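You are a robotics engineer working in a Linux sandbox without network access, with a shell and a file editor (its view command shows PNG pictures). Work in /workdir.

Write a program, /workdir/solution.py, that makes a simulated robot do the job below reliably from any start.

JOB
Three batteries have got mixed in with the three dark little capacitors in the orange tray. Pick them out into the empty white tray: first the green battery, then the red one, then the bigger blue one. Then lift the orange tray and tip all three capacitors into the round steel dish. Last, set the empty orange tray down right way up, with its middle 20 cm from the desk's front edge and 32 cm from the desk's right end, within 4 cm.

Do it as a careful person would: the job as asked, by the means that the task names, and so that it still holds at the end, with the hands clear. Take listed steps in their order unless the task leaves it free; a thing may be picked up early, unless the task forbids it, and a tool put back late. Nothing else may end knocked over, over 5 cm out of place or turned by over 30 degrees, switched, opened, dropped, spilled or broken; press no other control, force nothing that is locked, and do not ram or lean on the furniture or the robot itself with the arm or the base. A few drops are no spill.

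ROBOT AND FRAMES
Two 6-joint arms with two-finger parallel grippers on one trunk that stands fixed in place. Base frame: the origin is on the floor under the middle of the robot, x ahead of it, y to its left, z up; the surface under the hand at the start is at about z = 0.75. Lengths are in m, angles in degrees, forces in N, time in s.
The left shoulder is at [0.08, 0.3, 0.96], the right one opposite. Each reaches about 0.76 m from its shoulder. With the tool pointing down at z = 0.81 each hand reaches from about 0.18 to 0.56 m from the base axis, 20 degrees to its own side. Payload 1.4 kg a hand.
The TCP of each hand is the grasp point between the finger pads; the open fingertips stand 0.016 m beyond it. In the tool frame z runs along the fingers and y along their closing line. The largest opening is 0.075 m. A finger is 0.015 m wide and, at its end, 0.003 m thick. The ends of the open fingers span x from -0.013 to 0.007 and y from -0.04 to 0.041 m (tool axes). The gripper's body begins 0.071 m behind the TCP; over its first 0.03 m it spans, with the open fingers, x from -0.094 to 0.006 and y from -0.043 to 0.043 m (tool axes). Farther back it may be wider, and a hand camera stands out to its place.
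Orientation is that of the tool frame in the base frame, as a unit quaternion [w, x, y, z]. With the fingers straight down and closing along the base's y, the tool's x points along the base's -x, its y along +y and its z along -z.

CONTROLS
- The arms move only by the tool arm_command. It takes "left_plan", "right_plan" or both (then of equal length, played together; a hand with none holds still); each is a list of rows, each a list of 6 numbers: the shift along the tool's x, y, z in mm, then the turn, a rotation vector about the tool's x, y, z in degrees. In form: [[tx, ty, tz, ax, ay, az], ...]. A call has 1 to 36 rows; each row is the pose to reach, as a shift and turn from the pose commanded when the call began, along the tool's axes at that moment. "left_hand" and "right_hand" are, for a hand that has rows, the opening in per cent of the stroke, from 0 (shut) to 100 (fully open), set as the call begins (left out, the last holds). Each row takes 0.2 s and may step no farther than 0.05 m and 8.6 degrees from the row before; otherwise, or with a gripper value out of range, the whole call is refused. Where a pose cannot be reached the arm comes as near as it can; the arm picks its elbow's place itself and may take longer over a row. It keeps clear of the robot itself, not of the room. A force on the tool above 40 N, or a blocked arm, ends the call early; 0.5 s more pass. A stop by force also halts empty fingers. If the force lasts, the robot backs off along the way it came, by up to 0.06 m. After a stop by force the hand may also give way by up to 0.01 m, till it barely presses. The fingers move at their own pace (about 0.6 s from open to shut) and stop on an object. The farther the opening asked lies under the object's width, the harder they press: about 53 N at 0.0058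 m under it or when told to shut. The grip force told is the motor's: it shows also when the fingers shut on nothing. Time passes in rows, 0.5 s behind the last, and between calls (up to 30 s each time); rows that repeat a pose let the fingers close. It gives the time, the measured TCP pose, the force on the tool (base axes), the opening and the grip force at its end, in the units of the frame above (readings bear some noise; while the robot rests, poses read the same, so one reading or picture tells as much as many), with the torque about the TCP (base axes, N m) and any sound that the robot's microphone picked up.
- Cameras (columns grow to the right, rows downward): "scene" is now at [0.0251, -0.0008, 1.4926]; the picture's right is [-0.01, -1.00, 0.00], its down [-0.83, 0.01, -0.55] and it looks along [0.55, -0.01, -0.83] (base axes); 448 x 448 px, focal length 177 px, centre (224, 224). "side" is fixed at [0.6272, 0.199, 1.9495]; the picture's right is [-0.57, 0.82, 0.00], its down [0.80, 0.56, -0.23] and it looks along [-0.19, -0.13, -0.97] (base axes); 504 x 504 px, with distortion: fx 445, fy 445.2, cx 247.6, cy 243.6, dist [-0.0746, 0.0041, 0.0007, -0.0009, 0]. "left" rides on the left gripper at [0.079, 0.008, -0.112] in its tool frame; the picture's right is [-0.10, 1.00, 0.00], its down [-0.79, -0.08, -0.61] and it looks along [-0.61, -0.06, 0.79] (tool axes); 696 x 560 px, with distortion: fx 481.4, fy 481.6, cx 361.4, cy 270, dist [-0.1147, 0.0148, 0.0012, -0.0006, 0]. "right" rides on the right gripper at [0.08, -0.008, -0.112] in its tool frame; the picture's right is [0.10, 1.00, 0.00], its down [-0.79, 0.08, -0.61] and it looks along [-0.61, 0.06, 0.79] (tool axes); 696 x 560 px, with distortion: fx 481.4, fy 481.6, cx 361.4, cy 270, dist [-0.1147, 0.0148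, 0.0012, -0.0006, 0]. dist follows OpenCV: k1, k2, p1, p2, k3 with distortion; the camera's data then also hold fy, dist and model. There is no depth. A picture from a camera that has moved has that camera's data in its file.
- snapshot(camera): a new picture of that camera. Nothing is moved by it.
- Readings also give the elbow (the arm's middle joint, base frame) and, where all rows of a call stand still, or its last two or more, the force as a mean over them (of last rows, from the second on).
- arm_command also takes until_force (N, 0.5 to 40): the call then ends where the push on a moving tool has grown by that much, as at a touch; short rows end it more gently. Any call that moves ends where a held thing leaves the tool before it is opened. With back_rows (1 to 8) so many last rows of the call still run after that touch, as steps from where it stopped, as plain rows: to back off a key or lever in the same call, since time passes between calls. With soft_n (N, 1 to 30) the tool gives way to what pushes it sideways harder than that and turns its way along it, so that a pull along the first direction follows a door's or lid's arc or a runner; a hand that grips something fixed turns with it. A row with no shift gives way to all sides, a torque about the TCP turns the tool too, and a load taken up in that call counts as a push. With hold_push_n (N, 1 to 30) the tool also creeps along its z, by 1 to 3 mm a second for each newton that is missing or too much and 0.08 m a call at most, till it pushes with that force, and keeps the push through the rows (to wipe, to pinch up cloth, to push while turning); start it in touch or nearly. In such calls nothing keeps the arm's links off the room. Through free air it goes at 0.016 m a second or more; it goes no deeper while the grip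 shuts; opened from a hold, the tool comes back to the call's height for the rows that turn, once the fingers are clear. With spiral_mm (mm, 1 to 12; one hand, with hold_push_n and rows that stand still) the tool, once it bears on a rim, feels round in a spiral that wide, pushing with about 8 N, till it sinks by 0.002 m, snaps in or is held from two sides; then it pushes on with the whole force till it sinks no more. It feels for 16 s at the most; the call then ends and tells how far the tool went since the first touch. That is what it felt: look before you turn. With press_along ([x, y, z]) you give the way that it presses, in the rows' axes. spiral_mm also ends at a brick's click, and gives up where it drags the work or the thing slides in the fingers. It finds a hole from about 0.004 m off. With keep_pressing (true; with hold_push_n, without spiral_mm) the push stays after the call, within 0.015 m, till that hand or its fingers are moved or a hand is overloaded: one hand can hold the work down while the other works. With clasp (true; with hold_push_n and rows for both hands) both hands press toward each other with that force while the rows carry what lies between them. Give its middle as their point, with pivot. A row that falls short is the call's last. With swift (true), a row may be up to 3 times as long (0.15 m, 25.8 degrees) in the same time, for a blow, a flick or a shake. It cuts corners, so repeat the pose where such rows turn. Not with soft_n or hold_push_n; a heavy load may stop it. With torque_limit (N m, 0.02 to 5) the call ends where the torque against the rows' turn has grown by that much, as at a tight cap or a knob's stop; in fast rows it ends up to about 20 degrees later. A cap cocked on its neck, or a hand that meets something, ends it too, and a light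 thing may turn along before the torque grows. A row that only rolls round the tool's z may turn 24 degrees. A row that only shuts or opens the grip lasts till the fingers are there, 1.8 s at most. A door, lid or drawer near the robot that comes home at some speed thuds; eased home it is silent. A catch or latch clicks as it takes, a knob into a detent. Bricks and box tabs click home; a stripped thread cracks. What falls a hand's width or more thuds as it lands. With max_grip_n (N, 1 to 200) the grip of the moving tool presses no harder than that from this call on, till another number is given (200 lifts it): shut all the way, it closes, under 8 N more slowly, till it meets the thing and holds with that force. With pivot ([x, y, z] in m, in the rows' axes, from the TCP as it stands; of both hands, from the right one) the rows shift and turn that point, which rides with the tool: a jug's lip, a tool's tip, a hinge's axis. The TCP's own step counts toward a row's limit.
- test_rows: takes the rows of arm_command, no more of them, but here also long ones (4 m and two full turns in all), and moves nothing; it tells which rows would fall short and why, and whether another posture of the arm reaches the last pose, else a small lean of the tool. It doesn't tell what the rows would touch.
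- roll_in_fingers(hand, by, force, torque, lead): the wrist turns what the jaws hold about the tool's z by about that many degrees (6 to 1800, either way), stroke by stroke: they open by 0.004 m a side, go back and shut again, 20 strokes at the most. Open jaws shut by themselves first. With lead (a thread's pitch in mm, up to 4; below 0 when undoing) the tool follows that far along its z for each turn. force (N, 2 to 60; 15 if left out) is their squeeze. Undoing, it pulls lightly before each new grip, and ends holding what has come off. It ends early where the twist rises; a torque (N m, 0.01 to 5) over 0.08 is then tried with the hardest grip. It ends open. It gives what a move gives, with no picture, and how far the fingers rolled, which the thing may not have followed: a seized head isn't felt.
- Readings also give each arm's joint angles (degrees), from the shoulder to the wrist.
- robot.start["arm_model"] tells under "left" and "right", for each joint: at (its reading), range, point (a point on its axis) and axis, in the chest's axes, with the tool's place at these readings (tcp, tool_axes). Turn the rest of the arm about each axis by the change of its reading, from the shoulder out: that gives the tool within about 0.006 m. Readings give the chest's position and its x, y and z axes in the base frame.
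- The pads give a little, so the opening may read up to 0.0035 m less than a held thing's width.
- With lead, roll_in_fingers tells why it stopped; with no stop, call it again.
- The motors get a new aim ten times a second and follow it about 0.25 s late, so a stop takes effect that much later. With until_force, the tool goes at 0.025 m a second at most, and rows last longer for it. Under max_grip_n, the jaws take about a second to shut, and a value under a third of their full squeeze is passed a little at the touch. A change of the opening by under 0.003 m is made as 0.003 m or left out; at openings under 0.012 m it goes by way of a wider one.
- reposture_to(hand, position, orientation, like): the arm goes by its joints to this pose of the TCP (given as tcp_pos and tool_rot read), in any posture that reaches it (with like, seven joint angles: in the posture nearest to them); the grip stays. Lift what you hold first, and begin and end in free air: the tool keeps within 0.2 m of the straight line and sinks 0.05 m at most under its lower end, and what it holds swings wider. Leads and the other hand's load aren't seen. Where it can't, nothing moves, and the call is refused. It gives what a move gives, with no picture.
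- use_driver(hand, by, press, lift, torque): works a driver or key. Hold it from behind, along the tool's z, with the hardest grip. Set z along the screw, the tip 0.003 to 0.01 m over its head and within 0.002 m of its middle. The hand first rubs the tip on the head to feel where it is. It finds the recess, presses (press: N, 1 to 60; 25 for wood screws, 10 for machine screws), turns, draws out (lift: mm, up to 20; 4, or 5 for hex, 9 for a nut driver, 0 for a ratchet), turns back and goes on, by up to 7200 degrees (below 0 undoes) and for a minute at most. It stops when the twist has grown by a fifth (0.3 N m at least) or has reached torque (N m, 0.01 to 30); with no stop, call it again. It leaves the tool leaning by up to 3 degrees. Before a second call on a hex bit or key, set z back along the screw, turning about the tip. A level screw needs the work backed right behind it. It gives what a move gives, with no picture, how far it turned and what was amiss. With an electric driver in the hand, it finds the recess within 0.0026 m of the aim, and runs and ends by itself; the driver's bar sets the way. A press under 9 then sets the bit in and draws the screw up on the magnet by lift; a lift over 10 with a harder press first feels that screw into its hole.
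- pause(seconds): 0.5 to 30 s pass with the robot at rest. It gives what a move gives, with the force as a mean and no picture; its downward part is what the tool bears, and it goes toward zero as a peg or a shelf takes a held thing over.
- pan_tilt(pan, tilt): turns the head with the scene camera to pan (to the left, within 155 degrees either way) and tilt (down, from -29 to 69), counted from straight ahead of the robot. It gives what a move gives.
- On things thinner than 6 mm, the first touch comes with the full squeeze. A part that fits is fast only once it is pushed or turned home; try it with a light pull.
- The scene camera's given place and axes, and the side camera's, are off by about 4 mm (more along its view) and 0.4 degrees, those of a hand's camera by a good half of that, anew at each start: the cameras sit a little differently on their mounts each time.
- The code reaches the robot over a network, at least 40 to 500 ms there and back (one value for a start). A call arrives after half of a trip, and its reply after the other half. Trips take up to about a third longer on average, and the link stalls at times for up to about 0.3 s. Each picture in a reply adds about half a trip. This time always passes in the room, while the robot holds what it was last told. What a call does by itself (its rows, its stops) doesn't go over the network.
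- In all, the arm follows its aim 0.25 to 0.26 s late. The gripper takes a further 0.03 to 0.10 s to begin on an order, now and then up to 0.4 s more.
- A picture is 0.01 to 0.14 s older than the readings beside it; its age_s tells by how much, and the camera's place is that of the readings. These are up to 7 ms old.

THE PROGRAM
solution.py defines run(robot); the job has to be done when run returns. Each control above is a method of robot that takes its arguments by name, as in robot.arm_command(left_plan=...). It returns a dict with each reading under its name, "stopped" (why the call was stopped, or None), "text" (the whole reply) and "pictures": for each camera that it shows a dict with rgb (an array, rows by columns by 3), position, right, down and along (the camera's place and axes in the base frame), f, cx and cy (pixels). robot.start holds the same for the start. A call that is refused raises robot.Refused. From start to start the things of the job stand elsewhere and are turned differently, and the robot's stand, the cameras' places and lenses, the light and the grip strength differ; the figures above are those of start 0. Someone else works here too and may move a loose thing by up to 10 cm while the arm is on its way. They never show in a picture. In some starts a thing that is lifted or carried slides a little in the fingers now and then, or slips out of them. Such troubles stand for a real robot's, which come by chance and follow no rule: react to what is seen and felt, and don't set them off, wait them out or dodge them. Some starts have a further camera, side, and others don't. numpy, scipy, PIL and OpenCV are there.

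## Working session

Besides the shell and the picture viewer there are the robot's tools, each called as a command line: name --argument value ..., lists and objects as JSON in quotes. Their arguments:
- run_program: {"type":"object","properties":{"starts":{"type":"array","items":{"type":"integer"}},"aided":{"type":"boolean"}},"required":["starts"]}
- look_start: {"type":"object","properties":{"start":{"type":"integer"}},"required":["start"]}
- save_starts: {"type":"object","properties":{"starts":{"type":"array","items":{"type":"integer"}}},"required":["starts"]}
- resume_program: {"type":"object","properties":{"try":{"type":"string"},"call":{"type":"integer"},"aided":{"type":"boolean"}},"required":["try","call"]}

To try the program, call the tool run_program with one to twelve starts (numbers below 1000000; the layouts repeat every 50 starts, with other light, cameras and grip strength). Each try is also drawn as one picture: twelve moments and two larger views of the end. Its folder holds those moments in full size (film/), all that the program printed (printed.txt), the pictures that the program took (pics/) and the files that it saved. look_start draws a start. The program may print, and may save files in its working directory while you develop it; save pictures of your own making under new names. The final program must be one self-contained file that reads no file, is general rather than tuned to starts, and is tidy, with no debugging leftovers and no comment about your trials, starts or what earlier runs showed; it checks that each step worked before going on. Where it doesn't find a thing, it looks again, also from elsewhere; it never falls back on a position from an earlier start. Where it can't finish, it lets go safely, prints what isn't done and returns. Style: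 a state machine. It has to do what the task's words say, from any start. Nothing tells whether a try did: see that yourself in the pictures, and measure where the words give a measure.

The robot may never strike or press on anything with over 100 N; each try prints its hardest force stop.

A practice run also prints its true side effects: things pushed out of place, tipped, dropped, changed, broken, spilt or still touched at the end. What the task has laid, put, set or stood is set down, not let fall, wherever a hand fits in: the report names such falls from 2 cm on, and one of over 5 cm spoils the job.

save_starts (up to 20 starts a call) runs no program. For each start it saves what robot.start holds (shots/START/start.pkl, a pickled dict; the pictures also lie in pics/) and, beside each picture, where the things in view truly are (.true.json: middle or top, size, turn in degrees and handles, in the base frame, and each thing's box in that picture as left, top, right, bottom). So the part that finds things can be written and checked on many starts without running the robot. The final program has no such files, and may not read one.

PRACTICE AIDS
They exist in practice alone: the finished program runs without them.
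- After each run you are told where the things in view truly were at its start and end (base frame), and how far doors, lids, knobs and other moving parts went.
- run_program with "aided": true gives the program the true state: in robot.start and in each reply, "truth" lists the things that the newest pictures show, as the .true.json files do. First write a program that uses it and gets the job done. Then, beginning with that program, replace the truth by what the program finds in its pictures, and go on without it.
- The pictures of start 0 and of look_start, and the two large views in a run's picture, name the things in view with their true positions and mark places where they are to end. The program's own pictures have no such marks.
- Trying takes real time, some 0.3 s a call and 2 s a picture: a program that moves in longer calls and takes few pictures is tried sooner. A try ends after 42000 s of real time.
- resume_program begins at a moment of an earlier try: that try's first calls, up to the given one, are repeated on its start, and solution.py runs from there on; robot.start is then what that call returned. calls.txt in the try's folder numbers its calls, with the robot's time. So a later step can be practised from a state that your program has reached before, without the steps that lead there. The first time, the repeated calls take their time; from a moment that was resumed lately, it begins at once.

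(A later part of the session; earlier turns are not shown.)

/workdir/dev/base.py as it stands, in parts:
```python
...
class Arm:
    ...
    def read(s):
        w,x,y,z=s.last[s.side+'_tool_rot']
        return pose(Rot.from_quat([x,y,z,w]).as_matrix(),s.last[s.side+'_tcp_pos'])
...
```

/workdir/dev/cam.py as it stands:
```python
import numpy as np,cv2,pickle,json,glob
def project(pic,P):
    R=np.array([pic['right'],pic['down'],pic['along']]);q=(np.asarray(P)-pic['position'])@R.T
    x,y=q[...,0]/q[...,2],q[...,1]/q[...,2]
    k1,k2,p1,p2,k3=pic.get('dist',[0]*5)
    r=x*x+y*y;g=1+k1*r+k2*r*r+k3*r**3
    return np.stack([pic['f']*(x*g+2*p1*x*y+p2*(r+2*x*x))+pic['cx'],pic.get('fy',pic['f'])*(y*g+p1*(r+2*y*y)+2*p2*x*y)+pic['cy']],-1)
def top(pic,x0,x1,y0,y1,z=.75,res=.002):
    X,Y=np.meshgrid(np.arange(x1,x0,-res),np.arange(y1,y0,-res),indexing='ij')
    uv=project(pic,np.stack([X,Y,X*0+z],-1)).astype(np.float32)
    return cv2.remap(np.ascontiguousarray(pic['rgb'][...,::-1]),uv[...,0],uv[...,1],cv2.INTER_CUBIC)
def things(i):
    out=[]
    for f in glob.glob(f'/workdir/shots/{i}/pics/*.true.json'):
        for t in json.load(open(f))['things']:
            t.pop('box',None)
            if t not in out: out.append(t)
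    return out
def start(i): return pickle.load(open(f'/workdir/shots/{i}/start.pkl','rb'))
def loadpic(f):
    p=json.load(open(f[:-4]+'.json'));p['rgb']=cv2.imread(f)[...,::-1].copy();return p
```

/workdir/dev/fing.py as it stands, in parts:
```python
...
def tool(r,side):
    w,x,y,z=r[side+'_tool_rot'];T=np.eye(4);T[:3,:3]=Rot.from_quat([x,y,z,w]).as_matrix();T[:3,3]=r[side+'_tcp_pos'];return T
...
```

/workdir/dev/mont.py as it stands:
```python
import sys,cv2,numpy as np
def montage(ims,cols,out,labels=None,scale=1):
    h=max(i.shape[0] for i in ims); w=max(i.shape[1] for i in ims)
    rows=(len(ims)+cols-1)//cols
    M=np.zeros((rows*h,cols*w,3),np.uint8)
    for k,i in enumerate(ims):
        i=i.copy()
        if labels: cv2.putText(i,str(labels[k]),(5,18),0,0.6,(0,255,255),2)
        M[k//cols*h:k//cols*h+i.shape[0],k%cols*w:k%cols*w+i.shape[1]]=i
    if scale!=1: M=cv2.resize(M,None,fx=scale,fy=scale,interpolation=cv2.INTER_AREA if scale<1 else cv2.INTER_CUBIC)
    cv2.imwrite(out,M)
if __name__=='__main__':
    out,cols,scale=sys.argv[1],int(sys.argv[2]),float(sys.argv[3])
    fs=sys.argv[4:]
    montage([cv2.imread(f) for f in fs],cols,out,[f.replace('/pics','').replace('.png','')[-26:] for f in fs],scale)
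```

```bash
mkdir -p /workdir/src && cd /workdir/src && cat > p1_geometry.py <<'E'
"""Sort three batteries out of the orange tray, tip its capacitors into the steel dish, put the tray away.

The head camera finds the desk and gives rough places. Close up, the known shapes of the trays and of the
dish are fitted to the hand camera's picture, which also tells how far the hand is off its readings.
The left hand moves the batteries and pours; the right hand takes the tray on to its place.
Lengths are in metres, angles in degrees, poses are 4 x 4 matrices.
"""
import itertools
from dataclasses import dataclass

import cv2
import numpy as np
from scipy import ndimage
from scipy.optimize import least_squares
from scipy.spatial.transform import Rotation

DESK_Z = 0.75
GOAL_FROM_FRONT, GOAL_FROM_RIGHT = 0.20, 0.32


class Trouble(Exception):
    """A step cannot be done."""


# ---------------------------------------------------------------- geometry

inv = np.linalg.inv
norm = np.linalg.norm


def turn(vector):
    """The rotation matrix of a rotation vector in degrees."""
    return cv2.Rodrigues(np.radians(np.asarray(vector, float)))[0]


def turn_vector(matrix):
    return Rotation.from_matrix(matrix[:3, :3]).as_rotvec(degrees=True)


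def pose(position=(0, 0, 0), rotation=None):
    result = np.eye(4)
    result[:3, 3] = position
    if rotation is not None:
        result[:3, :3] = rotation
    return result


def on_desk(x, y, yaw):
    return pose((x, y, DESK_Z), turn((0, 0, yaw)))


def hand_pose(position, yaw, lean):
    """Fingers down and leaning towards yaw; at yaw 0 they close along y and the camera is behind them."""
    return pose(position, turn((0, 0, yaw)) @ turn((0, 180 - lean, 0)))


def shifted(frame, x=0.0, y=0.0, z=0.0):
    return pose((x, y, z)) @ frame


def apply(frame, points):
    return np.asarray(points) @ frame[:3, :3].T + frame[:3, 3]


def yaw_of(frame):
    return bearing(frame[:3, 0])


def bearing(vector):
    return np.degrees(np.arctan2(vector[1], vector[0]))


def heading(yaw):
    return np.array([np.cos(np.radians(yaw)), np.sin(np.radians(yaw)), 0.0])


def wrap(angle, period=360.0):
    return (angle + period / 2) % period - period / 2


def between(start, end, step, sweep):
    """Poses along the straight way from start to end, no farther apart than step and sweep."""
    shift = end[:3, 3] - start[:3, 3]
    spin = turn_vector(start[:3, :3].T @ end[:3, :3])
    count = max(1, int(np.ceil(max(norm(shift) / step, norm(spin) / sweep))))
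    return [pose(start[:3, 3] + shift * part, start[:3, :3] @ turn(spin * part))
            for part in np.arange(1, count + 1) / count]


@dataclass(frozen=True)
class Vessel:
    """A tray or dish: a rounded rectangle with a wall. Its frame lies on the desk under its middle."""
    name: str
    half_x: float
    half_y: float
    height: float
    corner: float
    period: float

    def ring(self, z, inset=0.0):
        angles = np.radians(np.linspace(0, 90, 4 if self.corner < 0.02 else 9))
        points = []
        for quarter, (sx, sy) in enumerate(((1, 1), (-1, 1), (-1, -1), (1, -1))):
            for angle in angles[:-1 if self.corner == self.half_x else None] + quarter * np.pi / 2:
                points.append((sx * (self.half_x - self.corner) + (self.corner - inset) * np.cos(angle),
                               sy * (self.half_y - self.corner) + (self.corner - inset) * np.sin(angle), z))
        return np.array(points)

    def gap(self, points):
        """How far points of its own frame lie outside its wall, seen from above; negative inside."""
        over = np.abs(np.asarray(points)[..., :2]) - (self.half_x - self.corner, self.half_y - self.corner)
        return norm(np.maximum(over, 0), axis=-1) + np.minimum(over.max(-1), 0) - self.corner


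ORANGE = Vessel("orange tray", 0.055, 0.080, 0.020, 0.008, 180.0)
WHITE = Vessel("white tray", 0.065, 0.075, 0.016, 0.008, 180.0)
DISH = Vessel("steel dish", 0.073, 0.073, 0.042, 0.073, 360.0)
TRAY_FLOOR, TRAY_WALL = 0.004, 0.003


@dataclass(frozen=True)
class Battery:
    name: str
    length: float
    diameter: float
    sleeve: float


BATTERIES = (Battery("green", 0.044, 0.0105, 0.036), Battery("red", 0.044, 0.0105, 0.036),
             Battery("blue", 0.050, 0.0145, 0.037))
E
cat > p2_vision.py <<'E'


# ---------------------------------------------------------------- pictures

FINGER_PARTS = (  # convex parts of a finger in the tool frame, y counted outward from its pad
    np.array([(0.006, 0, 0.016), (0.006, 0.003, 0.016), (0.007, 0.006, -0.008), (0.007, 0, -0.008),
              (-0.010, 0, 0.016), (-0.025, 0, -0.008)]),
    np.array([(0.007, 0, -0.008), (0.007, 0.006, -0.008), (0.012, 0.024, -0.058), (0.012, 0.024, -0.072),
              (-0.025, 0, -0.008), (-0.085, 0, -0.071), (-0.020, 0.024, -0.080)]))
GRIPPER_FACE = np.array([(0.006, y, z) for y in np.linspace(-0.065, 0.065, 7) for z in (-0.062, -0.095)])


class View:
    """A picture with its camera, and its colours measured against the desk's wood."""

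    def __init__(self, picture, tool=None, opening=0.0):
        self.rgb = np.asarray(picture["rgb"])
        self.focal = picture["f"]
        self.matrix = np.array([[picture["f"], 0, picture["cx"]],
                                [0, picture.get("fy", picture["f"]), picture["cy"]], [0, 0, 1]], float)
        self.dist = np.array(picture.get("dist", np.zeros(5)), float)
        axes = np.array([picture["right"], picture["down"], picture["along"]], float).T
        self.camera = pose(picture["position"], Rotation.from_matrix(axes).as_matrix())
        self.tool = tool
        self.free = np.ones(self.rgb.shape[:2], bool) if tool is None else ~self.gripper_mask(opening)

        image = cv2.GaussianBlur(self.rgb.astype(np.float32), (0, 0), 0.4 if tool is None else 1.0)
        logs = np.log(image + 4)
        red, blue = logs[..., 0] - logs[..., 1], logs[..., 2] - logs[..., 1]
        self.glare = image[..., 0] > 247
        wood = (image[..., 1] > 70) & ~self.glare & self.free & (abs(red - 0.1) < 0.18) & (abs(blue + 0.31) < 0.13)
        if tool is None:
            wood &= image[..., 1] > 120
        tones = [np.median(v[wood]) for v in (red, blue, image[..., 1])] if wood.sum() > 300 else (0.11, -0.3, 160)
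        self.red, self.blue, self.light = red - tones[0], blue - tones[1], image[..., 1] / tones[2]
        self.wood = self.free & (self.light > 0.17) & (abs(self.red) < 0.2) & (abs(self.blue + 0.03) < 0.14)
        self.wood |= self.free & self.glare & (self.red < 0.1) & (image[..., 2] < 243)

    def gripper_mask(self, opening):
        parts = [(part + (0, opening / 2, 0)) * (1, side, 1) for part in FINGER_PARTS for side in (1, -1)]
        mask = np.zeros(self.rgb.shape[:2], np.uint8)
        for part in parts + [GRIPPER_FACE]:
            cv2.fillConvexPoly(mask, cv2.convexHull(self.project(apply(self.tool, part)).astype(np.int32)), 1)
        return grown(mask, 10)

    def project(self, points):
        local = apply(inv(self.camera), points)
        flat = local[..., :2] / np.maximum(local[..., 2:], 1e-3)
        square = np.minimum((flat ** 2).sum(-1, keepdims=True), 1.5)
        flat = flat * (1 + self.dist[0] * square + self.dist[1] * square ** 2)
        return np.clip(flat * self.matrix.diagonal()[:2] + self.matrix[:2, 2], -2e4, 2e4)

    def rays(self, pixels):
        flat = cv2.undistortPoints(np.asarray(pixels, float).reshape(-1, 1, 2), self.matrix, self.dist)[:, 0]
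        rays = np.c_[flat, np.ones(len(flat))] @ self.camera[:3, :3].T
        return rays / norm(rays, axis=1, keepdims=True)

    def on_plane(self, pixels, frame, z):
        """Where the pixels' rays meet the height z of a frame, in that frame."""
        eye = apply(inv(frame), self.camera[:3, 3])
        rays = self.rays(pixels) @ frame[:3, :3]
        return eye + rays * ((z - eye[2]) / np.minimum(rays[:, 2:], -1e-3))

    def sample(self, image, pixels):
        """The image's values at the pixels; 0 outside the picture."""
        pixels = np.asarray(pixels)
        return ndimage.map_coordinates(image, (pixels[..., 1], pixels[..., 0]), order=0, mode="constant")

    def region(self, points):
        """The mask of the convex hull of points in space."""
        mask = np.zeros(self.free.shape, np.uint8)
        cv2.fillConvexPoly(mask, cv2.convexHull(self.project(points).round().astype(np.int32)), 1)
        return mask > 0

    def colour_of(self, vessel):
        if vessel is ORANGE:
            return self.free & (self.red > 0.22) & (self.blue < 0.25) & (self.light > 0.04)
        grey = self.free & (self.blue > 0.13) & (self.blue < 0.5) & (abs(self.red + 0.1) < 0.17) & ~self.wood
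        if vessel is WHITE:
            return grey & (self.light > 0.17) & ~self.glare
        return grey & (self.light > 0.05)


def disc(radius):
    return cv2.getStructuringElement(cv2.MORPH_ELLIPSE, (2 * radius + 1, 2 * radius + 1))


def grown(mask, radius):
    return cv2.dilate(mask.astype(np.uint8), disc(radius)) > 0


def opened(mask, radius):
    return cv2.morphologyEx(mask.astype(np.uint8), cv2.MORPH_OPEN, disc(radius)) > 0


def blobs(mask, least):
    """The masks of the connected parts with at least so many pixels, largest first."""
    count, labels, stats, _ = cv2.connectedComponentsWithStats(mask.astype(np.uint8), connectivity=4)
    order = sorted(range(1, count), key=lambda label: -stats[label, cv2.CC_STAT_AREA])
    return [labels == label for label in order if stats[label, cv2.CC_STAT_AREA] >= least]


def pixels_of(mask, most=2000):
    pixels = np.argwhere(mask)[:, ::-1].astype(float)
    return pixels[::1 + len(pixels) // most]


def outline_on_wood(view, blob):
    """The points of a blob's outline that have the desk behind them."""
    contour = max(cv2.findContours(blob.astype(np.uint8), cv2.RETR_EXTERNAL, cv2.CHAIN_APPROX_NONE)[0], key=len)
    points = contour[:, 0].astype(float)
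    along = np.roll(points, -3, 0) - np.roll(points, 3, 0)
    outward = along[:, ::-1] * (-1, 1) / np.maximum(norm(along, axis=1, keepdims=True), 1e-6)
    reach = 2 if view.tool is None else 4
    keep = view.sample(view.wood, points + reach * outward) & view.sample(view.free, points + 2 * outward)
    points = (points + 0.5 * outward)[keep]
    return points[::1 + len(points) // 250]


# ---------------------------------------------------------------- finding the trays and the dish

@dataclass
class Sighting:
    """A vessel in one view. drift takes poses on the level desk to what the arm's readings call them."""
    level: np.ndarray
    drift: np.ndarray
    score: float
    doubt: float

    @property
    def frame(self):
        return self.drift @ self.level


def drift_about(point, tilt_x, tilt_y, rise):
    rotation = turn((tilt_x, tilt_y, 0))
    return pose(point - rotation @ point + (0, 0, rise), rotation)


def silhouette_points(vessel):
    if vessel is DISH:
        return vessel.ring(vessel.height)
    return np.vstack([vessel.ring(0.001), vessel.ring(vessel.height - 0.0005)])


def off_silhouette(points, frame, eye, rays):
    """The angle by which each ray passes outside the silhouette of a convex shape."""
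    eye, rays = apply(inv(frame), eye), rays @ frame[:3, :3]
    spokes = points - eye
    flat = spokes[:, :2] / np.maximum(-spokes[:, 2:], 1e-3)
    hull = spokes[cv2.convexHull(flat.astype(np.float32), returnPoints=False)[:, 0]]
    normals = np.cross(hull, np.roll(hull, -1, 0))
    normals /= np.maximum(norm(normals, axis=1, keepdims=True), 1e-12)
    return (rays @ normals.T).max(1)


def fit_vessel(view, vessel, blob, expected):
    """Fits the vessel's place and the hand's tilt and height errors (expected beforehand) to a blob's outline."""
    outline = outline_on_wood(view, blob)
    if len(outline) < 25:
        return None
    rays, eye, points = view.rays(outline), view.camera[:3, 3], silhouette_points(vessel)
    by_hand = view.tool is not None
    pivot = view.tool[:3, 3] if by_hand else eye
    spread = np.array((2.0, 2.0, 0.005) if by_hand else (0.01, 0.01, 1e-4))
    flat = view.on_plane(pixels_of(blob), drift_about(pivot, *expected), DESK_Z + vessel.height / 2)[:, :2]
    (x, y), _, yaw = cv2.minAreaRect(flat.astype(np.float32))
    noise = 1.5 if by_hand else 0.7
    weight = min(1.0, np.sqrt(40 / len(rays)))

    def misses(values):
        frame = drift_about(pivot, *values[3:]) @ on_desk(*values[:3])
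        return off_silhouette(points, frame, eye, rays) * view.focal / noise

    def residuals(values, softness):
        miss = misses(values)
        robust = np.sign(miss) * softness * np.sqrt(np.log1p((miss / softness) ** 2))
        return np.r_[weight * robust, (values[3:] - expected) / spread,
                     (values[:3] - (x, y, yaw)) / (0.2, 0.2, 1000)]

    def solve(values, softness):
        return least_squares(residuals, values, args=(softness,), x_scale=(0.01, 0.01, 3, 2, 2, 0.005),
                             method="lm", max_nfev=150, xtol=1e-4, ftol=1e-4)

    turns = (0,) if vessel is DISH else (0, 90)
    best = min((solve(solve(np.r_[x, y, yaw + extra, expected], 8.0).x, 1.0) for extra in turns),
               key=lambda result: result.cost)
    level, drift = on_desk(*best.x[:3]), drift_about(pivot, *best.x[3:])
    shape = view.region(apply(drift @ level, points)) & view.free
    filled = ndimage.binary_fill_holes(blob)
    score = min((abs(misses(best.x)) < 2).mean(), (shape & filled).sum() / max(shape.sum(), 1))
    if (abs(best.x[3:] - expected) > (9, 9, 0.025)).any():
        score = 0.0
    variance = inv(best.jac.T @ best.jac + 1e-9 * np.eye(6)).diagonal()
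    return Sighting(level, drift, score, np.sqrt(variance[0] + variance[1]))


def find_vessel(view, vessel, near=None, within=0.2, expected=(0.0, 0.0, 0.0)):
    """The best sighting of the vessel on the desk, if there is one; near is where it is thought to be."""
    expected = np.asarray(expected, float)
    mask = opened(view.colour_of(vessel), 1) if view.tool is not None else view.colour_of(vessel)
    area = 4 * vessel.half_x * vessel.half_y
    found = []
    for blob in blobs(mask, 150 if view.tool is None else 2500)[:12]:
        flat = view.on_plane(pixels_of(blob), np.eye(4), DESK_Z + vessel.height)[:, :2]
        if not 0.25 * area < cv2.contourArea(cv2.convexHull(flat.astype(np.float32))) < 3 * area:
            continue
        if near is not None and norm(flat.mean(0) - near[:2]) > within:
            continue
        sighting = fit_vessel(view, vessel, blob, expected)
        if sighting and sighting.score > 0.6 and sighting.doubt < 0.012:
            found.append(sighting)
    return max(found, key=lambda sighting: sighting.score, default=None)
E
cd ../dev; cat > tv.py <<'E'
import sys,pickle,glob,time
exec(open('/workdir/src/p1_geometry.py').read()+open('/workdir/src/p2_vision.py').read())
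from mont import montage
from fing import tool
from cam import things,start
np.set_printoptions(precision=1,suppress=True,linewidth=200)
NM={ORANGE:'capacitor tray',WHITE:'battery tray',DISH:'steel parts dish'}
def draw(v,sg):
    im=v.rgb[...,::-1].copy()
    cs=cv2.findContours((~v.free).astype(np.uint8),cv2.RETR_EXTERNAL,cv2.CHAIN_APPROX_NONE)[0];cv2.drawContours(im,cs,-1,(255,0,255),1)
    for ves,s in sg:
        for z in (0,ves.height): cv2.polylines(im,[(v.project(apply(s.frame,ves.ring(z)))*16).astype(np.int32)],True,(0,255,0),1,cv2.LINE_AA,4)
    return im
if __name__=='__main__':
  for st in map(int,sys.argv[1:]):
    ims=[]
    for tag,cam,r in pickle.load(open(f'../runs/005_start{st}/log.pkl','rb')):
        p=r['pictures'][cam]
        v=View(p) if cam=='scene' else View(p,tool(r['read'],cam),r['read'][cam+'_grip_width'])
        sg=[];line=''
        for ves in NM:
            t=[t for t in things(st) if t['name']==NM[ves]][0]
            s=find_vessel(v,ves,np.array(t['centre']))
            if s:
                sg.append((ves,s))
                line+=' |%s %.2f d%.1f xy%s yaw%.1f tilt%s z%.1f'%(ves.name[:2],s.score,s.doubt*1e3,(s.level[:2,3]-t['centre'][:2])*1e3,wrap(yaw_of(s.level)-t['yaw']-90*(ves is ORANGE),180)*(ves is not DISH),turn_vector(s.drift)[:2],1e3*(apply(s.drift,(v.tool if v.tool is not None else v.camera)[:3,3])-(v.tool if v.tool is not None else v.camera)[:3,3])[2])
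        print(st,tag[:2],cam[0],line);ims.append(draw(v,sg))
    montage(ims[1:],4,'m1.png',scale=.6)
E
time python3 tv.py 5 46 12
```

```text
5 pa s  |or 0.88 d1.5 xy[9.5 4.6] yaw0.8 tilt[-0.  0.] z-0.0 |wh 0.85 d1.7 xy[11.2  8.2] yaw-0.3 tilt[-0.  0.] z-0.0 |st 0.87 d1.4 xy[4.2 4.2] yaw0.0 tilt[0. 0.] z-0.0
5 wh l  |or 0.69 d8.6 xy[-16.1  19.7] yaw-88.3 tilt[-1.  0.] z0.8 |wh 0.96 d1.5 xy[12.  -5.4] yaw2.3 tilt[0.5 1.9] z3.8
5 wh l  |wh 0.83 d1.0 xy[ 7.3 -5.7] yaw1.1 tilt[0.1 0.4] z0.8
5 or l  |or 0.99 d1.9 xy[ 2.5 -2. ] yaw1.7 tilt[-1.7  1.5] z2.1 |st 0.99 d3.8 xy[0.  0.7] yaw-0.0 tilt[-2.5 -0. ] z1.5
5 or l  |or 0.97 d0.7 xy[ 2.8 -0.4] yaw1.3 tilt[-2.3  0.9] z0.6
5 or l  |or 0.96 d1.0 xy[-1. -5.] yaw1.9 tilt[-1.4  0.8] z0.3
5 di l  |or 0.95 d3.1 xy[-1.9  2. ] yaw1.1 tilt[-2.2  1.2] z-0.9 |st 0.99 d0.9 xy[-11.    0.5] yaw-0.0 tilt[-2.4  0.3] z5.5
5 or l  |or 0.95 d3.0 xy[3.8 0.5] yaw2.2 tilt[-0.5  1. ] z2.2
5 or l  |or 0.99 d1.5 xy[2.2 1.9] yaw2.0 tilt[-1.1 -0.4] z0.9
5 di r  |st 0.99 d1.9 xy[-4.  -0.8] yaw-0.0 tilt[1.8 0.1] z5.0
5 or r  |or 0.99 d1.5 xy[5.7 6.3] yaw-0.8 tilt[2.2 1.1] z0.7 |st 0.68 d3.2 xy[16.1 18.6] yaw-0.0 tilt[-2.5  3.6] z-1.9
5 de r 
46 pa s  |or 0.91 d1.2 xy[8.3 5.8] yaw0.5 tilt[-0.  0.] z-0.0 |wh 0.93 d1.3 xy[12.1 13.5] yaw0.2 tilt[-0.  0.] z-0.0 |st 0.87 d1.1 xy[1.6 2.5] yaw0.0 tilt[-0. -0.] z0.0
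46 wh l  |or 0.86 d9.8 xy[-7.5 21.2] yaw-87.1 tilt[-0.8 -0.5] z0.2 |wh 0.97 d1.6 xy[10.3  6.2] yaw1.6 tilt[-2.1  1. ] z2.8
46 wh l  |wh 0.92 d1.2 xy[1.  3.2] yaw2.1 tilt[-1.5 -0.5] z0.5
46 or l  |or 0.99 d1.8 xy[2.4 3.6] yaw2.7 tilt[-2.4  2.2] z-0.1
46 or l  |or 0.98 d0.7 xy[3.3 3.4] yaw2.2 tilt[-3.   1.5] z-1.8
46 or l  |or 1.00 d0.8 xy[-0.9 -0.3] yaw2.6 tilt[-2.5  1.4] z-2.2
46 di l  |or 0.98 d3.6 xy[-4.2 12. ] yaw2.4 tilt[-2.4  2.7] z-2.1 |st 0.95 d1.0 xy[-9.9  7.9] yaw0.0 tilt[-2.9  1.5] z3.7
46 or l  |or 0.98 d2.9 xy[1.6 1.8] yaw3.4 tilt[-0.8  1.3] z1.6
46 or l  |or 0.99 d1.4 xy[1.4 2.7] yaw3.1 tilt[-1.7 -0. ] z0.8
46 di r  |or 0.98 d7.7 xy[-1.3 18.1] yaw1.4 tilt[-1.5  2.1] z-1.7 |st 0.98 d1.5 xy[-5.4 -1. ] yaw0.0 tilt[-0.1  2.2] z2.6
46 or r  |or 0.99 d1.5 xy[7.1 4.9] yaw2.8 tilt[-0.8  2.2] z-2.5
46 de r 
12 pa s  |or 0.89 d1.3 xy[ 6.6 -2.1] yaw0.7 tilt[-0.  0.] z-0.0 |wh 0.82 d1.5 xy[9.2 3.8] yaw-0.7 tilt[-0.  0.] z-0.0 |st 0.93 d1.2 xy[ 1.8 -2.1] yaw0.0 tilt[ 0. -0.] z-0.0
12 wh l  |or 0.77 d10.0 xy[-20.4  11.9] yaw89.9 tilt[0.8 0.8] z-0.6 |wh 0.94 d1.5 xy[16.  -7.6] yaw-1.1 tilt[0.9 3.4] z5.1
12 wh l  |wh 0.85 d1.1 xy[13.  -7.2] yaw-1.3 tilt[1.8 1.8] z0.7
12 or l  |or 0.99 d1.9 xy[ 8.2 -3.7] yaw-1.3 tilt[0.2 2.8] z1.1 |st 0.99 d3.0 xy[-4.5  2.7] yaw0.0 tilt[-0.7  1.4] z0.8
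12 or l  |or 0.97 d0.8 xy[ 5.4 -1.3] yaw-1.2 tilt[-0.   2.5] z-0.8
12 or l  |or 0.96 d0.8 xy[ 6.  -3.2] yaw-0.8 tilt[0.7 2. ] z-1.3
12 di l  |or 0.95 d3.0 xy[14.1 -0.8] yaw-1.7 tilt[-0.3  1.6] z-1.6 |st 0.98 d1.0 xy[-4.  -1.1] yaw0.0 tilt[-0.   0.7] z4.4
12 or l  |or 0.93 d2.8 xy[ 4.3 -1.2] yaw-0.6 tilt[0.2 1.8] z-0.7
12 or l  |or 0.99 d1.4 xy[ 1.8 -0.2] yaw-0.6 tilt[-0.1  0.4] z-2.2
12 di r  |st 0.99 d1.9 xy[-2.   3.5] yaw0.0 tilt[ 1.3 -1.1] z2.8
12 or r  |or 0.99 d1.5 xy[ 6.4 13.6] yaw1.0 tilt[ 1.1 -0.5] z0.7 |st 1.00 d2.5 xy[-2.3 11.4] yaw0.0 tilt[ 0.2 -2. ] z4.7
12 de r 
real	0m8.106s
user	0m8.181s
sys	0m0.228s
```

View /workdir/dev/m1.png

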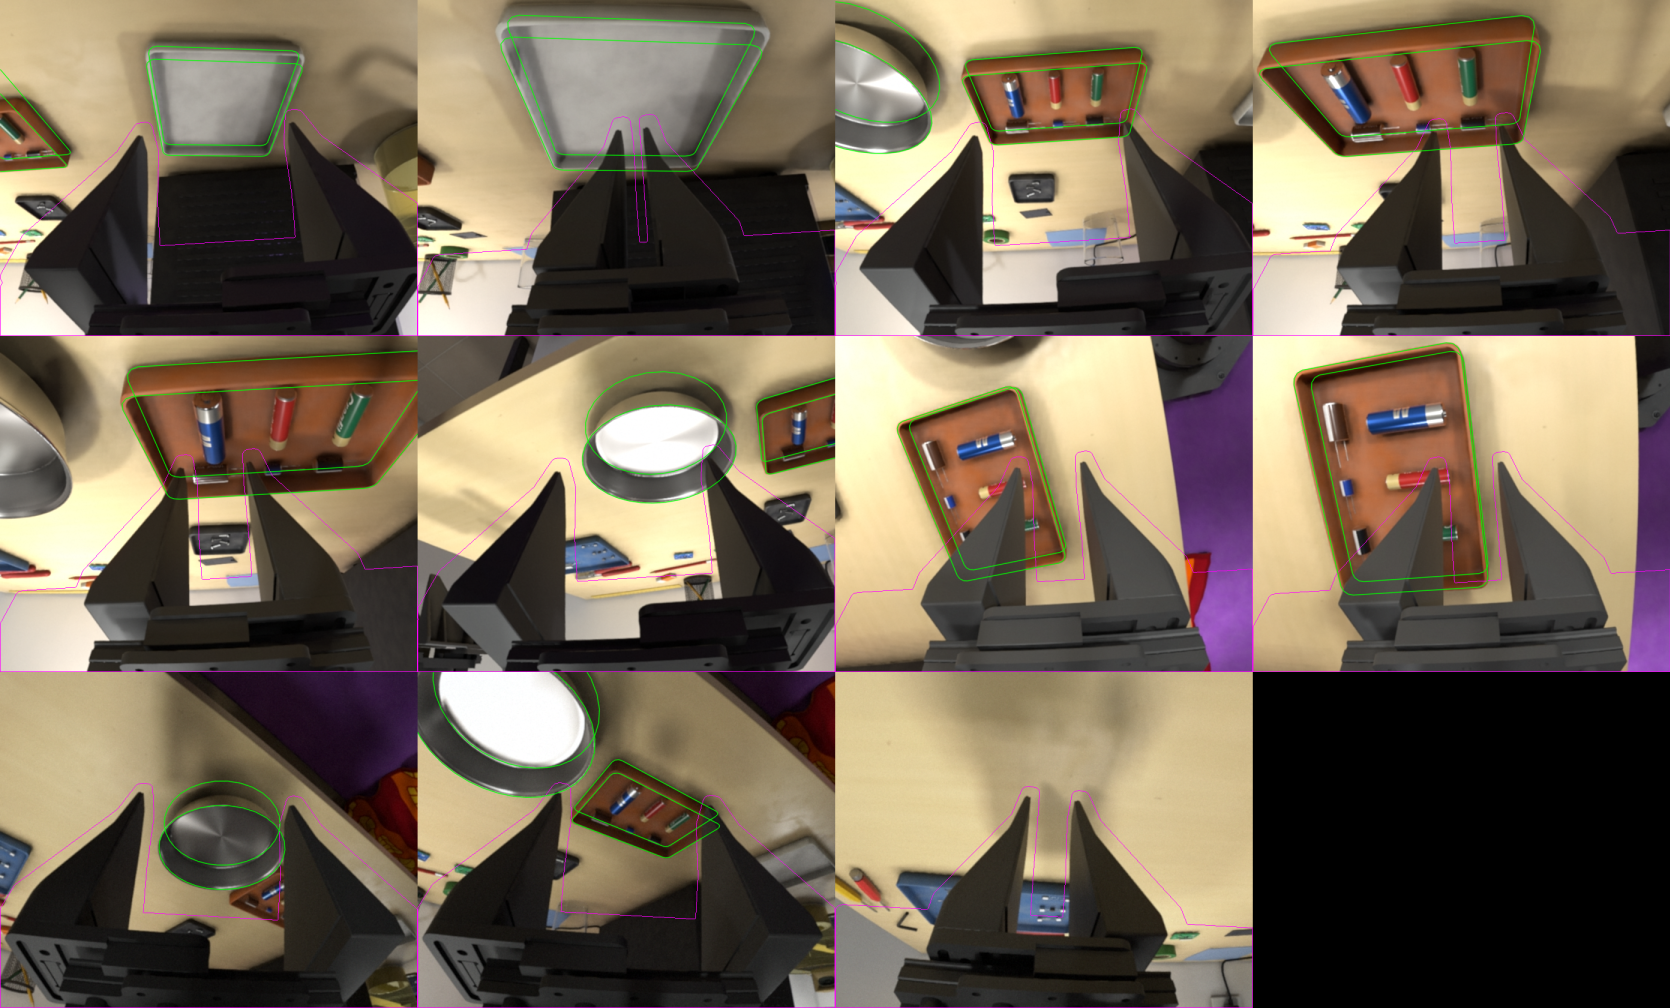

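```bash
cd /workdir/dev; cat > shapefit.py <<'E'
from tv import *
from scipy.sparse import lil_matrix
np.set_printoptions(precision=2,suppress=True,linewidth=200)
data={v:[] for v in NM}
for st in (5,6,12,46):
    for tag,cam,r in pickle.load(open(f'../runs/005_start{st}/log.pkl','rb')):
        if cam=='scene':continue
        v=View(r['pictures'][cam],tool(r['read'],cam),r['read'][cam+'_grip_width'])
        for ves in NM:
            t=[t for t in things(st) if t['name']==NM[ves]][0]
            s=find_vessel(v,ves,np.array(t['centre']))
            if s and s.doubt<.003 and s.score>.8:
                reg=v.region(apply(s.frame,silhouette_points(ves)))
                b=max(blobs(opened(v.colour_of(ves),1),2500),key=lambda b:(b&reg).sum())
                p=v.tool[:3,3]
                data[ves].append((v,v.rays(outline_on_wood(v,b)),np.r_[s.level[:2,3],yaw_of(s.level),turn_vector(s.drift)[:2],(apply(s.drift,p)-p)[2]]))
for ves,D in data.items():
    def pts(sh):
        a=Vessel('',ves.half_x+sh[0]/1e3,ves.half_y+sh[0]/1e3,0,ves.corner+(sh[0] if ves is DISH else sh[2])/1e3,0)
        return a.ring(ves.height) if ves is DISH else np.vstack([a.ring(.001,sh[1]/1e3),a.ring(ves.height-.0005+sh[4]/1e3)])
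    def res(x):
        P=pts(x[:5]);o=[]
        for k,(v,rays,_) in enumerate(D):
            q=x[5+6*k:11+6*k]
            m=off_silhouette(P,drift_about(v.tool[:3,3],*q[3:])@on_desk(*q[:3]),v.camera[:3,3],rays)*v.focal-x[3]
            o+=[np.sign(m)*np.sqrt(np.log1p(m*m)),q[3:]/(2,2,.003)]
        return np.concatenate(o+[x[:5]/3])
    x0=np.r_[0,0,0,0,0,np.concatenate([d[2] for d in D])]
    r=least_squares(res,x0,x_scale=np.r_[1,1,1,1,1,np.tile((.01,.01,3,2,2,.005),len(D))],max_nfev=25)
    print(ves.name,len(D),'grow,draft,corner,pxbias,height',r.x[:5],'cost',np.sum(res(x0)**2)/2,r.cost,'mean tilt,z',r.x[5:].reshape(-1,6)[:,3:].mean(0)*(1,1,1e3))
E
time python3 shapefit.py
```

```text
orange tray 23 grow,draft,corner,pxbias,height [ 1.07  0.78  0.42 -0.57 -1.95] cost 673.3793793599215 511.04307727685494 mean tilt,z [-1.03  0.61  0.34]
white tray 9 grow,draft,corner,pxbias,height [  3.29   0.07  -0.29   1.28 -11.79] cost 614.00785082308 275.90824860698723 mean tilt,z [-0.97 -0.17  2.18]
steel dish 11 grow,draft,corner,pxbias,height [ 1.81  0.    0.    0.56 -0.  ] cost 335.82532424633234 309.93195675234176 mean tilt,z [ 0.12  0.21 -0.06]
real	0m20.811s
user	0m26.550s
sys	0m0.523s
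```

```bash
cd /workdir/dev; python3 - <<'E'
from tv import *
ims=[]
for st,k in ((46,2),(6,2),(5,1)):
    tag,cam,r=pickle.load(open(f'../runs/005_start{st}/log.pkl','rb'))[k]
    v=View(r['pictures'][cam],tool(r['read'],cam),r['read'][cam+'_grip_width'])
    im=v.rgb[...,::-1].copy();m=opened(v.colour_of(WHITE),1)
    for p in outline_on_wood(v,blobs(m,100)[0]): cv2.circle(im,p.round().astype(int),1,(0,0,255),-1)
    ims+=[im[:320],cv2.applyColorMap(np.clip(128+v.blue*300,0,255).astype(np.uint8),cv2.COLORMAP_TURBO)[:320]]
montage(ims,2,'m1.png',scale=.9)
E
```

```text
(no output)
```

View /workdir/dev/m1.png

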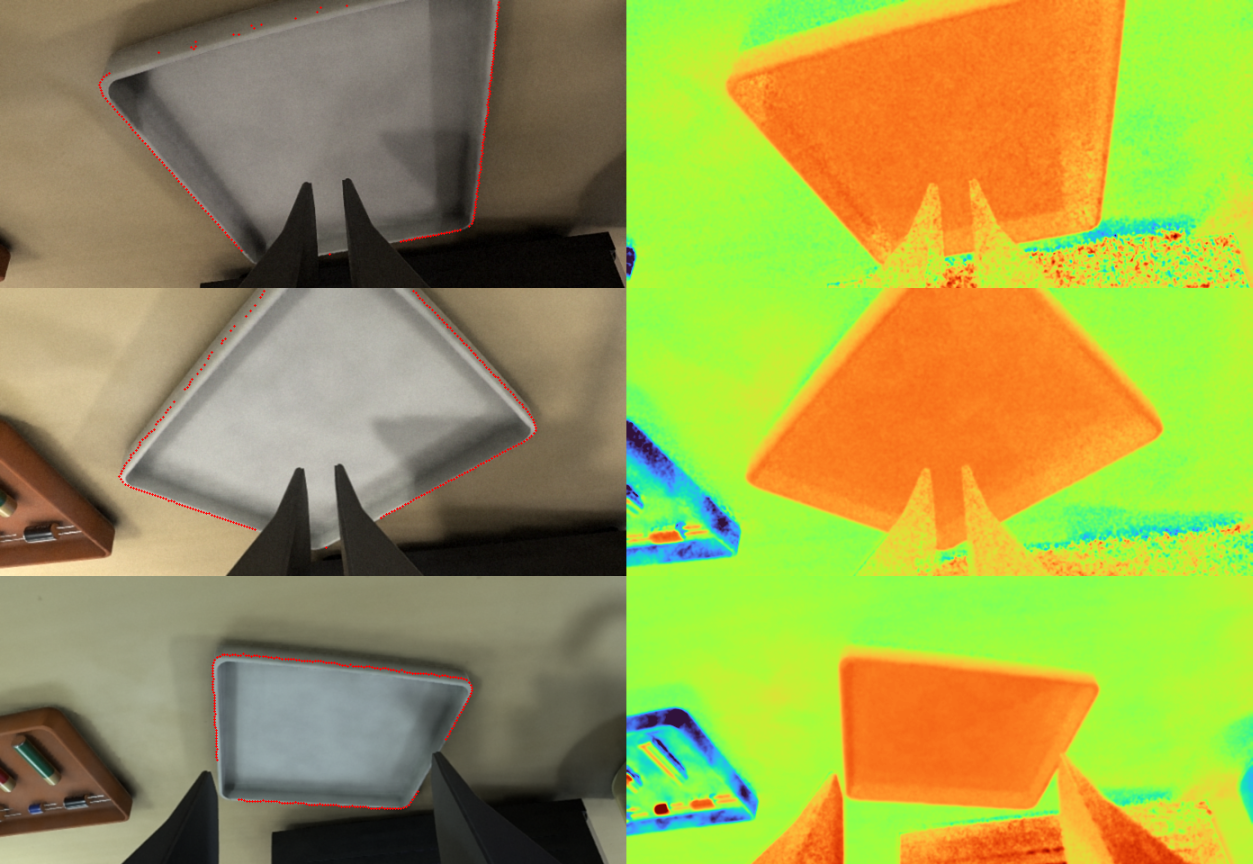

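```bash
cd /workdir/src && python3 - <<'E'
import re
s=open('p1_geometry.py').read()
s=s.replace('''    corner: float
    period: float
''','''    corner: float
    coloured_from: float  # below this height its outer wall mirrors the desk
''')
s=s.replace('0.020, 0.008, 180.0)','0.020, 0.008, 0.0015)').replace('0.016, 0.008, 180.0)','0.016, 0.008, 0.012)').replace('0.073, 0.073, 0.042, 0.073, 360.0)','0.075, 0.075, 0.042, 0.075, 0.041)')
open('p1_geometry.py','w').write(s)
s=open('p2_vision.py').read()
s=s.replace('''    if vessel is DISH:
        return vessel.ring(vessel.height)
    return np.vstack([vessel.ring(0.001), vessel.ring(vessel.height - 0.0005)])''','''    return np.vstack([vessel.ring(vessel.coloured_from), vessel.ring(vessel.height - 0.0008)])''')
s=s.replace("(abs(self.blue + 0.03) < 0.14)","(abs(self.blue + 0.03) < 0.2)")
s=s.replace("(self.blue > 0.13) & (self.blue < 0.5)","(self.blue > 0.17) & (self.blue < 0.5)")
s=s.replace("for z in (-0.062, -0.095)","for z in (-0.072, -0.095)").replace("GRIPPER_FACE = np.array([(0.006, y, z) for y in np.linspace(-0.065, 0.065, 7) for z in (-0.072, -0.095)])","GRIPPER_FACE = np.array([(x, y, z) for y in np.linspace(-0.06, 0.06, 7) for x, z in ((-0.015, -0.068), (0.006, -0.1))])")
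open('p2_vision.py','w').write(s)
E
cd ../dev; python3 - <<'E'
from tv import *
import matplotlib; matplotlib.use('Agg'); import matplotlib.pyplot as plt
fig,ax=plt.subplots(1,4,figsize=(16,4.5))
for a,st in zip(ax,(5,6,12,46)):
    for tag,cam,r in pickle.load(open(f'../runs/005_start{st}/log.pkl','rb')):
        if tag!='orange':continue
        v=View(r['pictures'][cam],tool(r['read'],cam),r['read'][cam+'_grip_width'])
        s=find_vessel(v,ORANGE)
        if not s: continue
        m=v.region(apply(s.frame,silhouette_points(ORANGE)))&v.free
        a.scatter(v.red[m][::9],v.blue[m][::9],c=np.clip(v.rgb[m][::9]/170,0,1),s=2)
    a.grid();a.set_xlim(-2,1.7);a.set_ylim(-.8,1.4)
plt.tight_layout();plt.savefig('m1.png',dpi=85)
E
```

```text
Traceback (most recent call last):
  File "<stdin>", line 2, in <module>
ModuleNotFoundError: No module named 'matplotlib'
```

View /workdir/dev/m1.png

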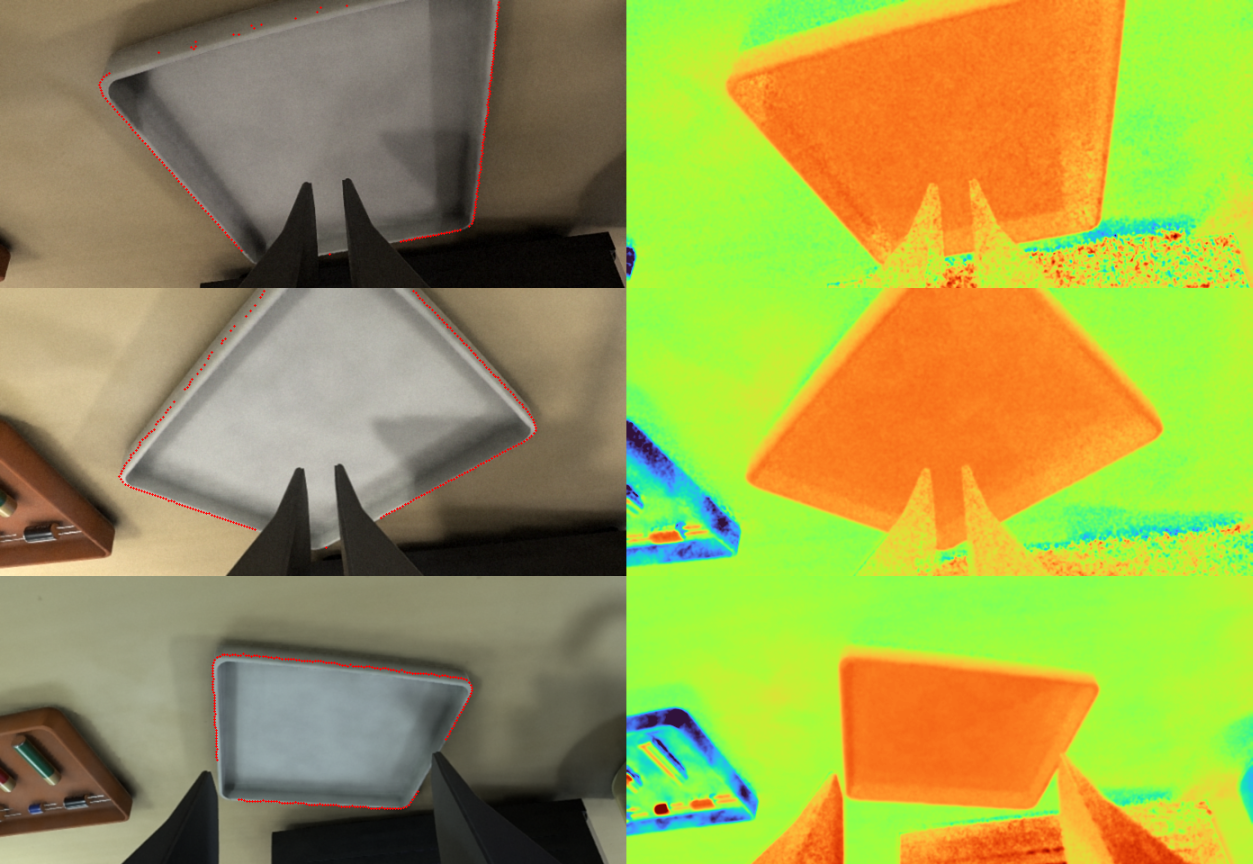

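```bash
cd /workdir/dev; rm m1.png; python3 - <<'E'
from tv import *
ims=[]
for st in (5,6,12,46):
    im=np.full((330,560,3),255,np.uint8)
    for k in np.arange(-2,1.8,.5): cv2.line(im,(int((k+2)*150),0),(int((k+2)*150),330),(0,0,0) if k==0 else (200,200,200))
    for k in np.arange(-.5,1.4,.5): cv2.line(im,(0,int((1.4-k)*150)),(560,int((1.4-k)*150)),(0,0,0) if k==0 else (200,200,200))
    for tag,cam,r in pickle.load(open(f'../runs/005_start{st}/log.pkl','rb')):
        if tag!='orange':continue
        v=View(r['pictures'][cam],tool(r['read'],cam),r['read'][cam+'_grip_width'])
        s=find_vessel(v,ORANGE)
        if not s: continue
        m=v.region(apply(s.frame,silhouette_points(ORANGE)))&v.free
        im[np.clip((1.4-v.blue[m][::4])*150,0,329).astype(int),np.clip((v.red[m][::4]+2)*150,0,559).astype(int)]=np.clip(v.rgb[m][::4,::-1]*1.5,0,255)
    ims.append(im)
montage(ims,2,'m1.png')
E
```

```text
(no output)
```

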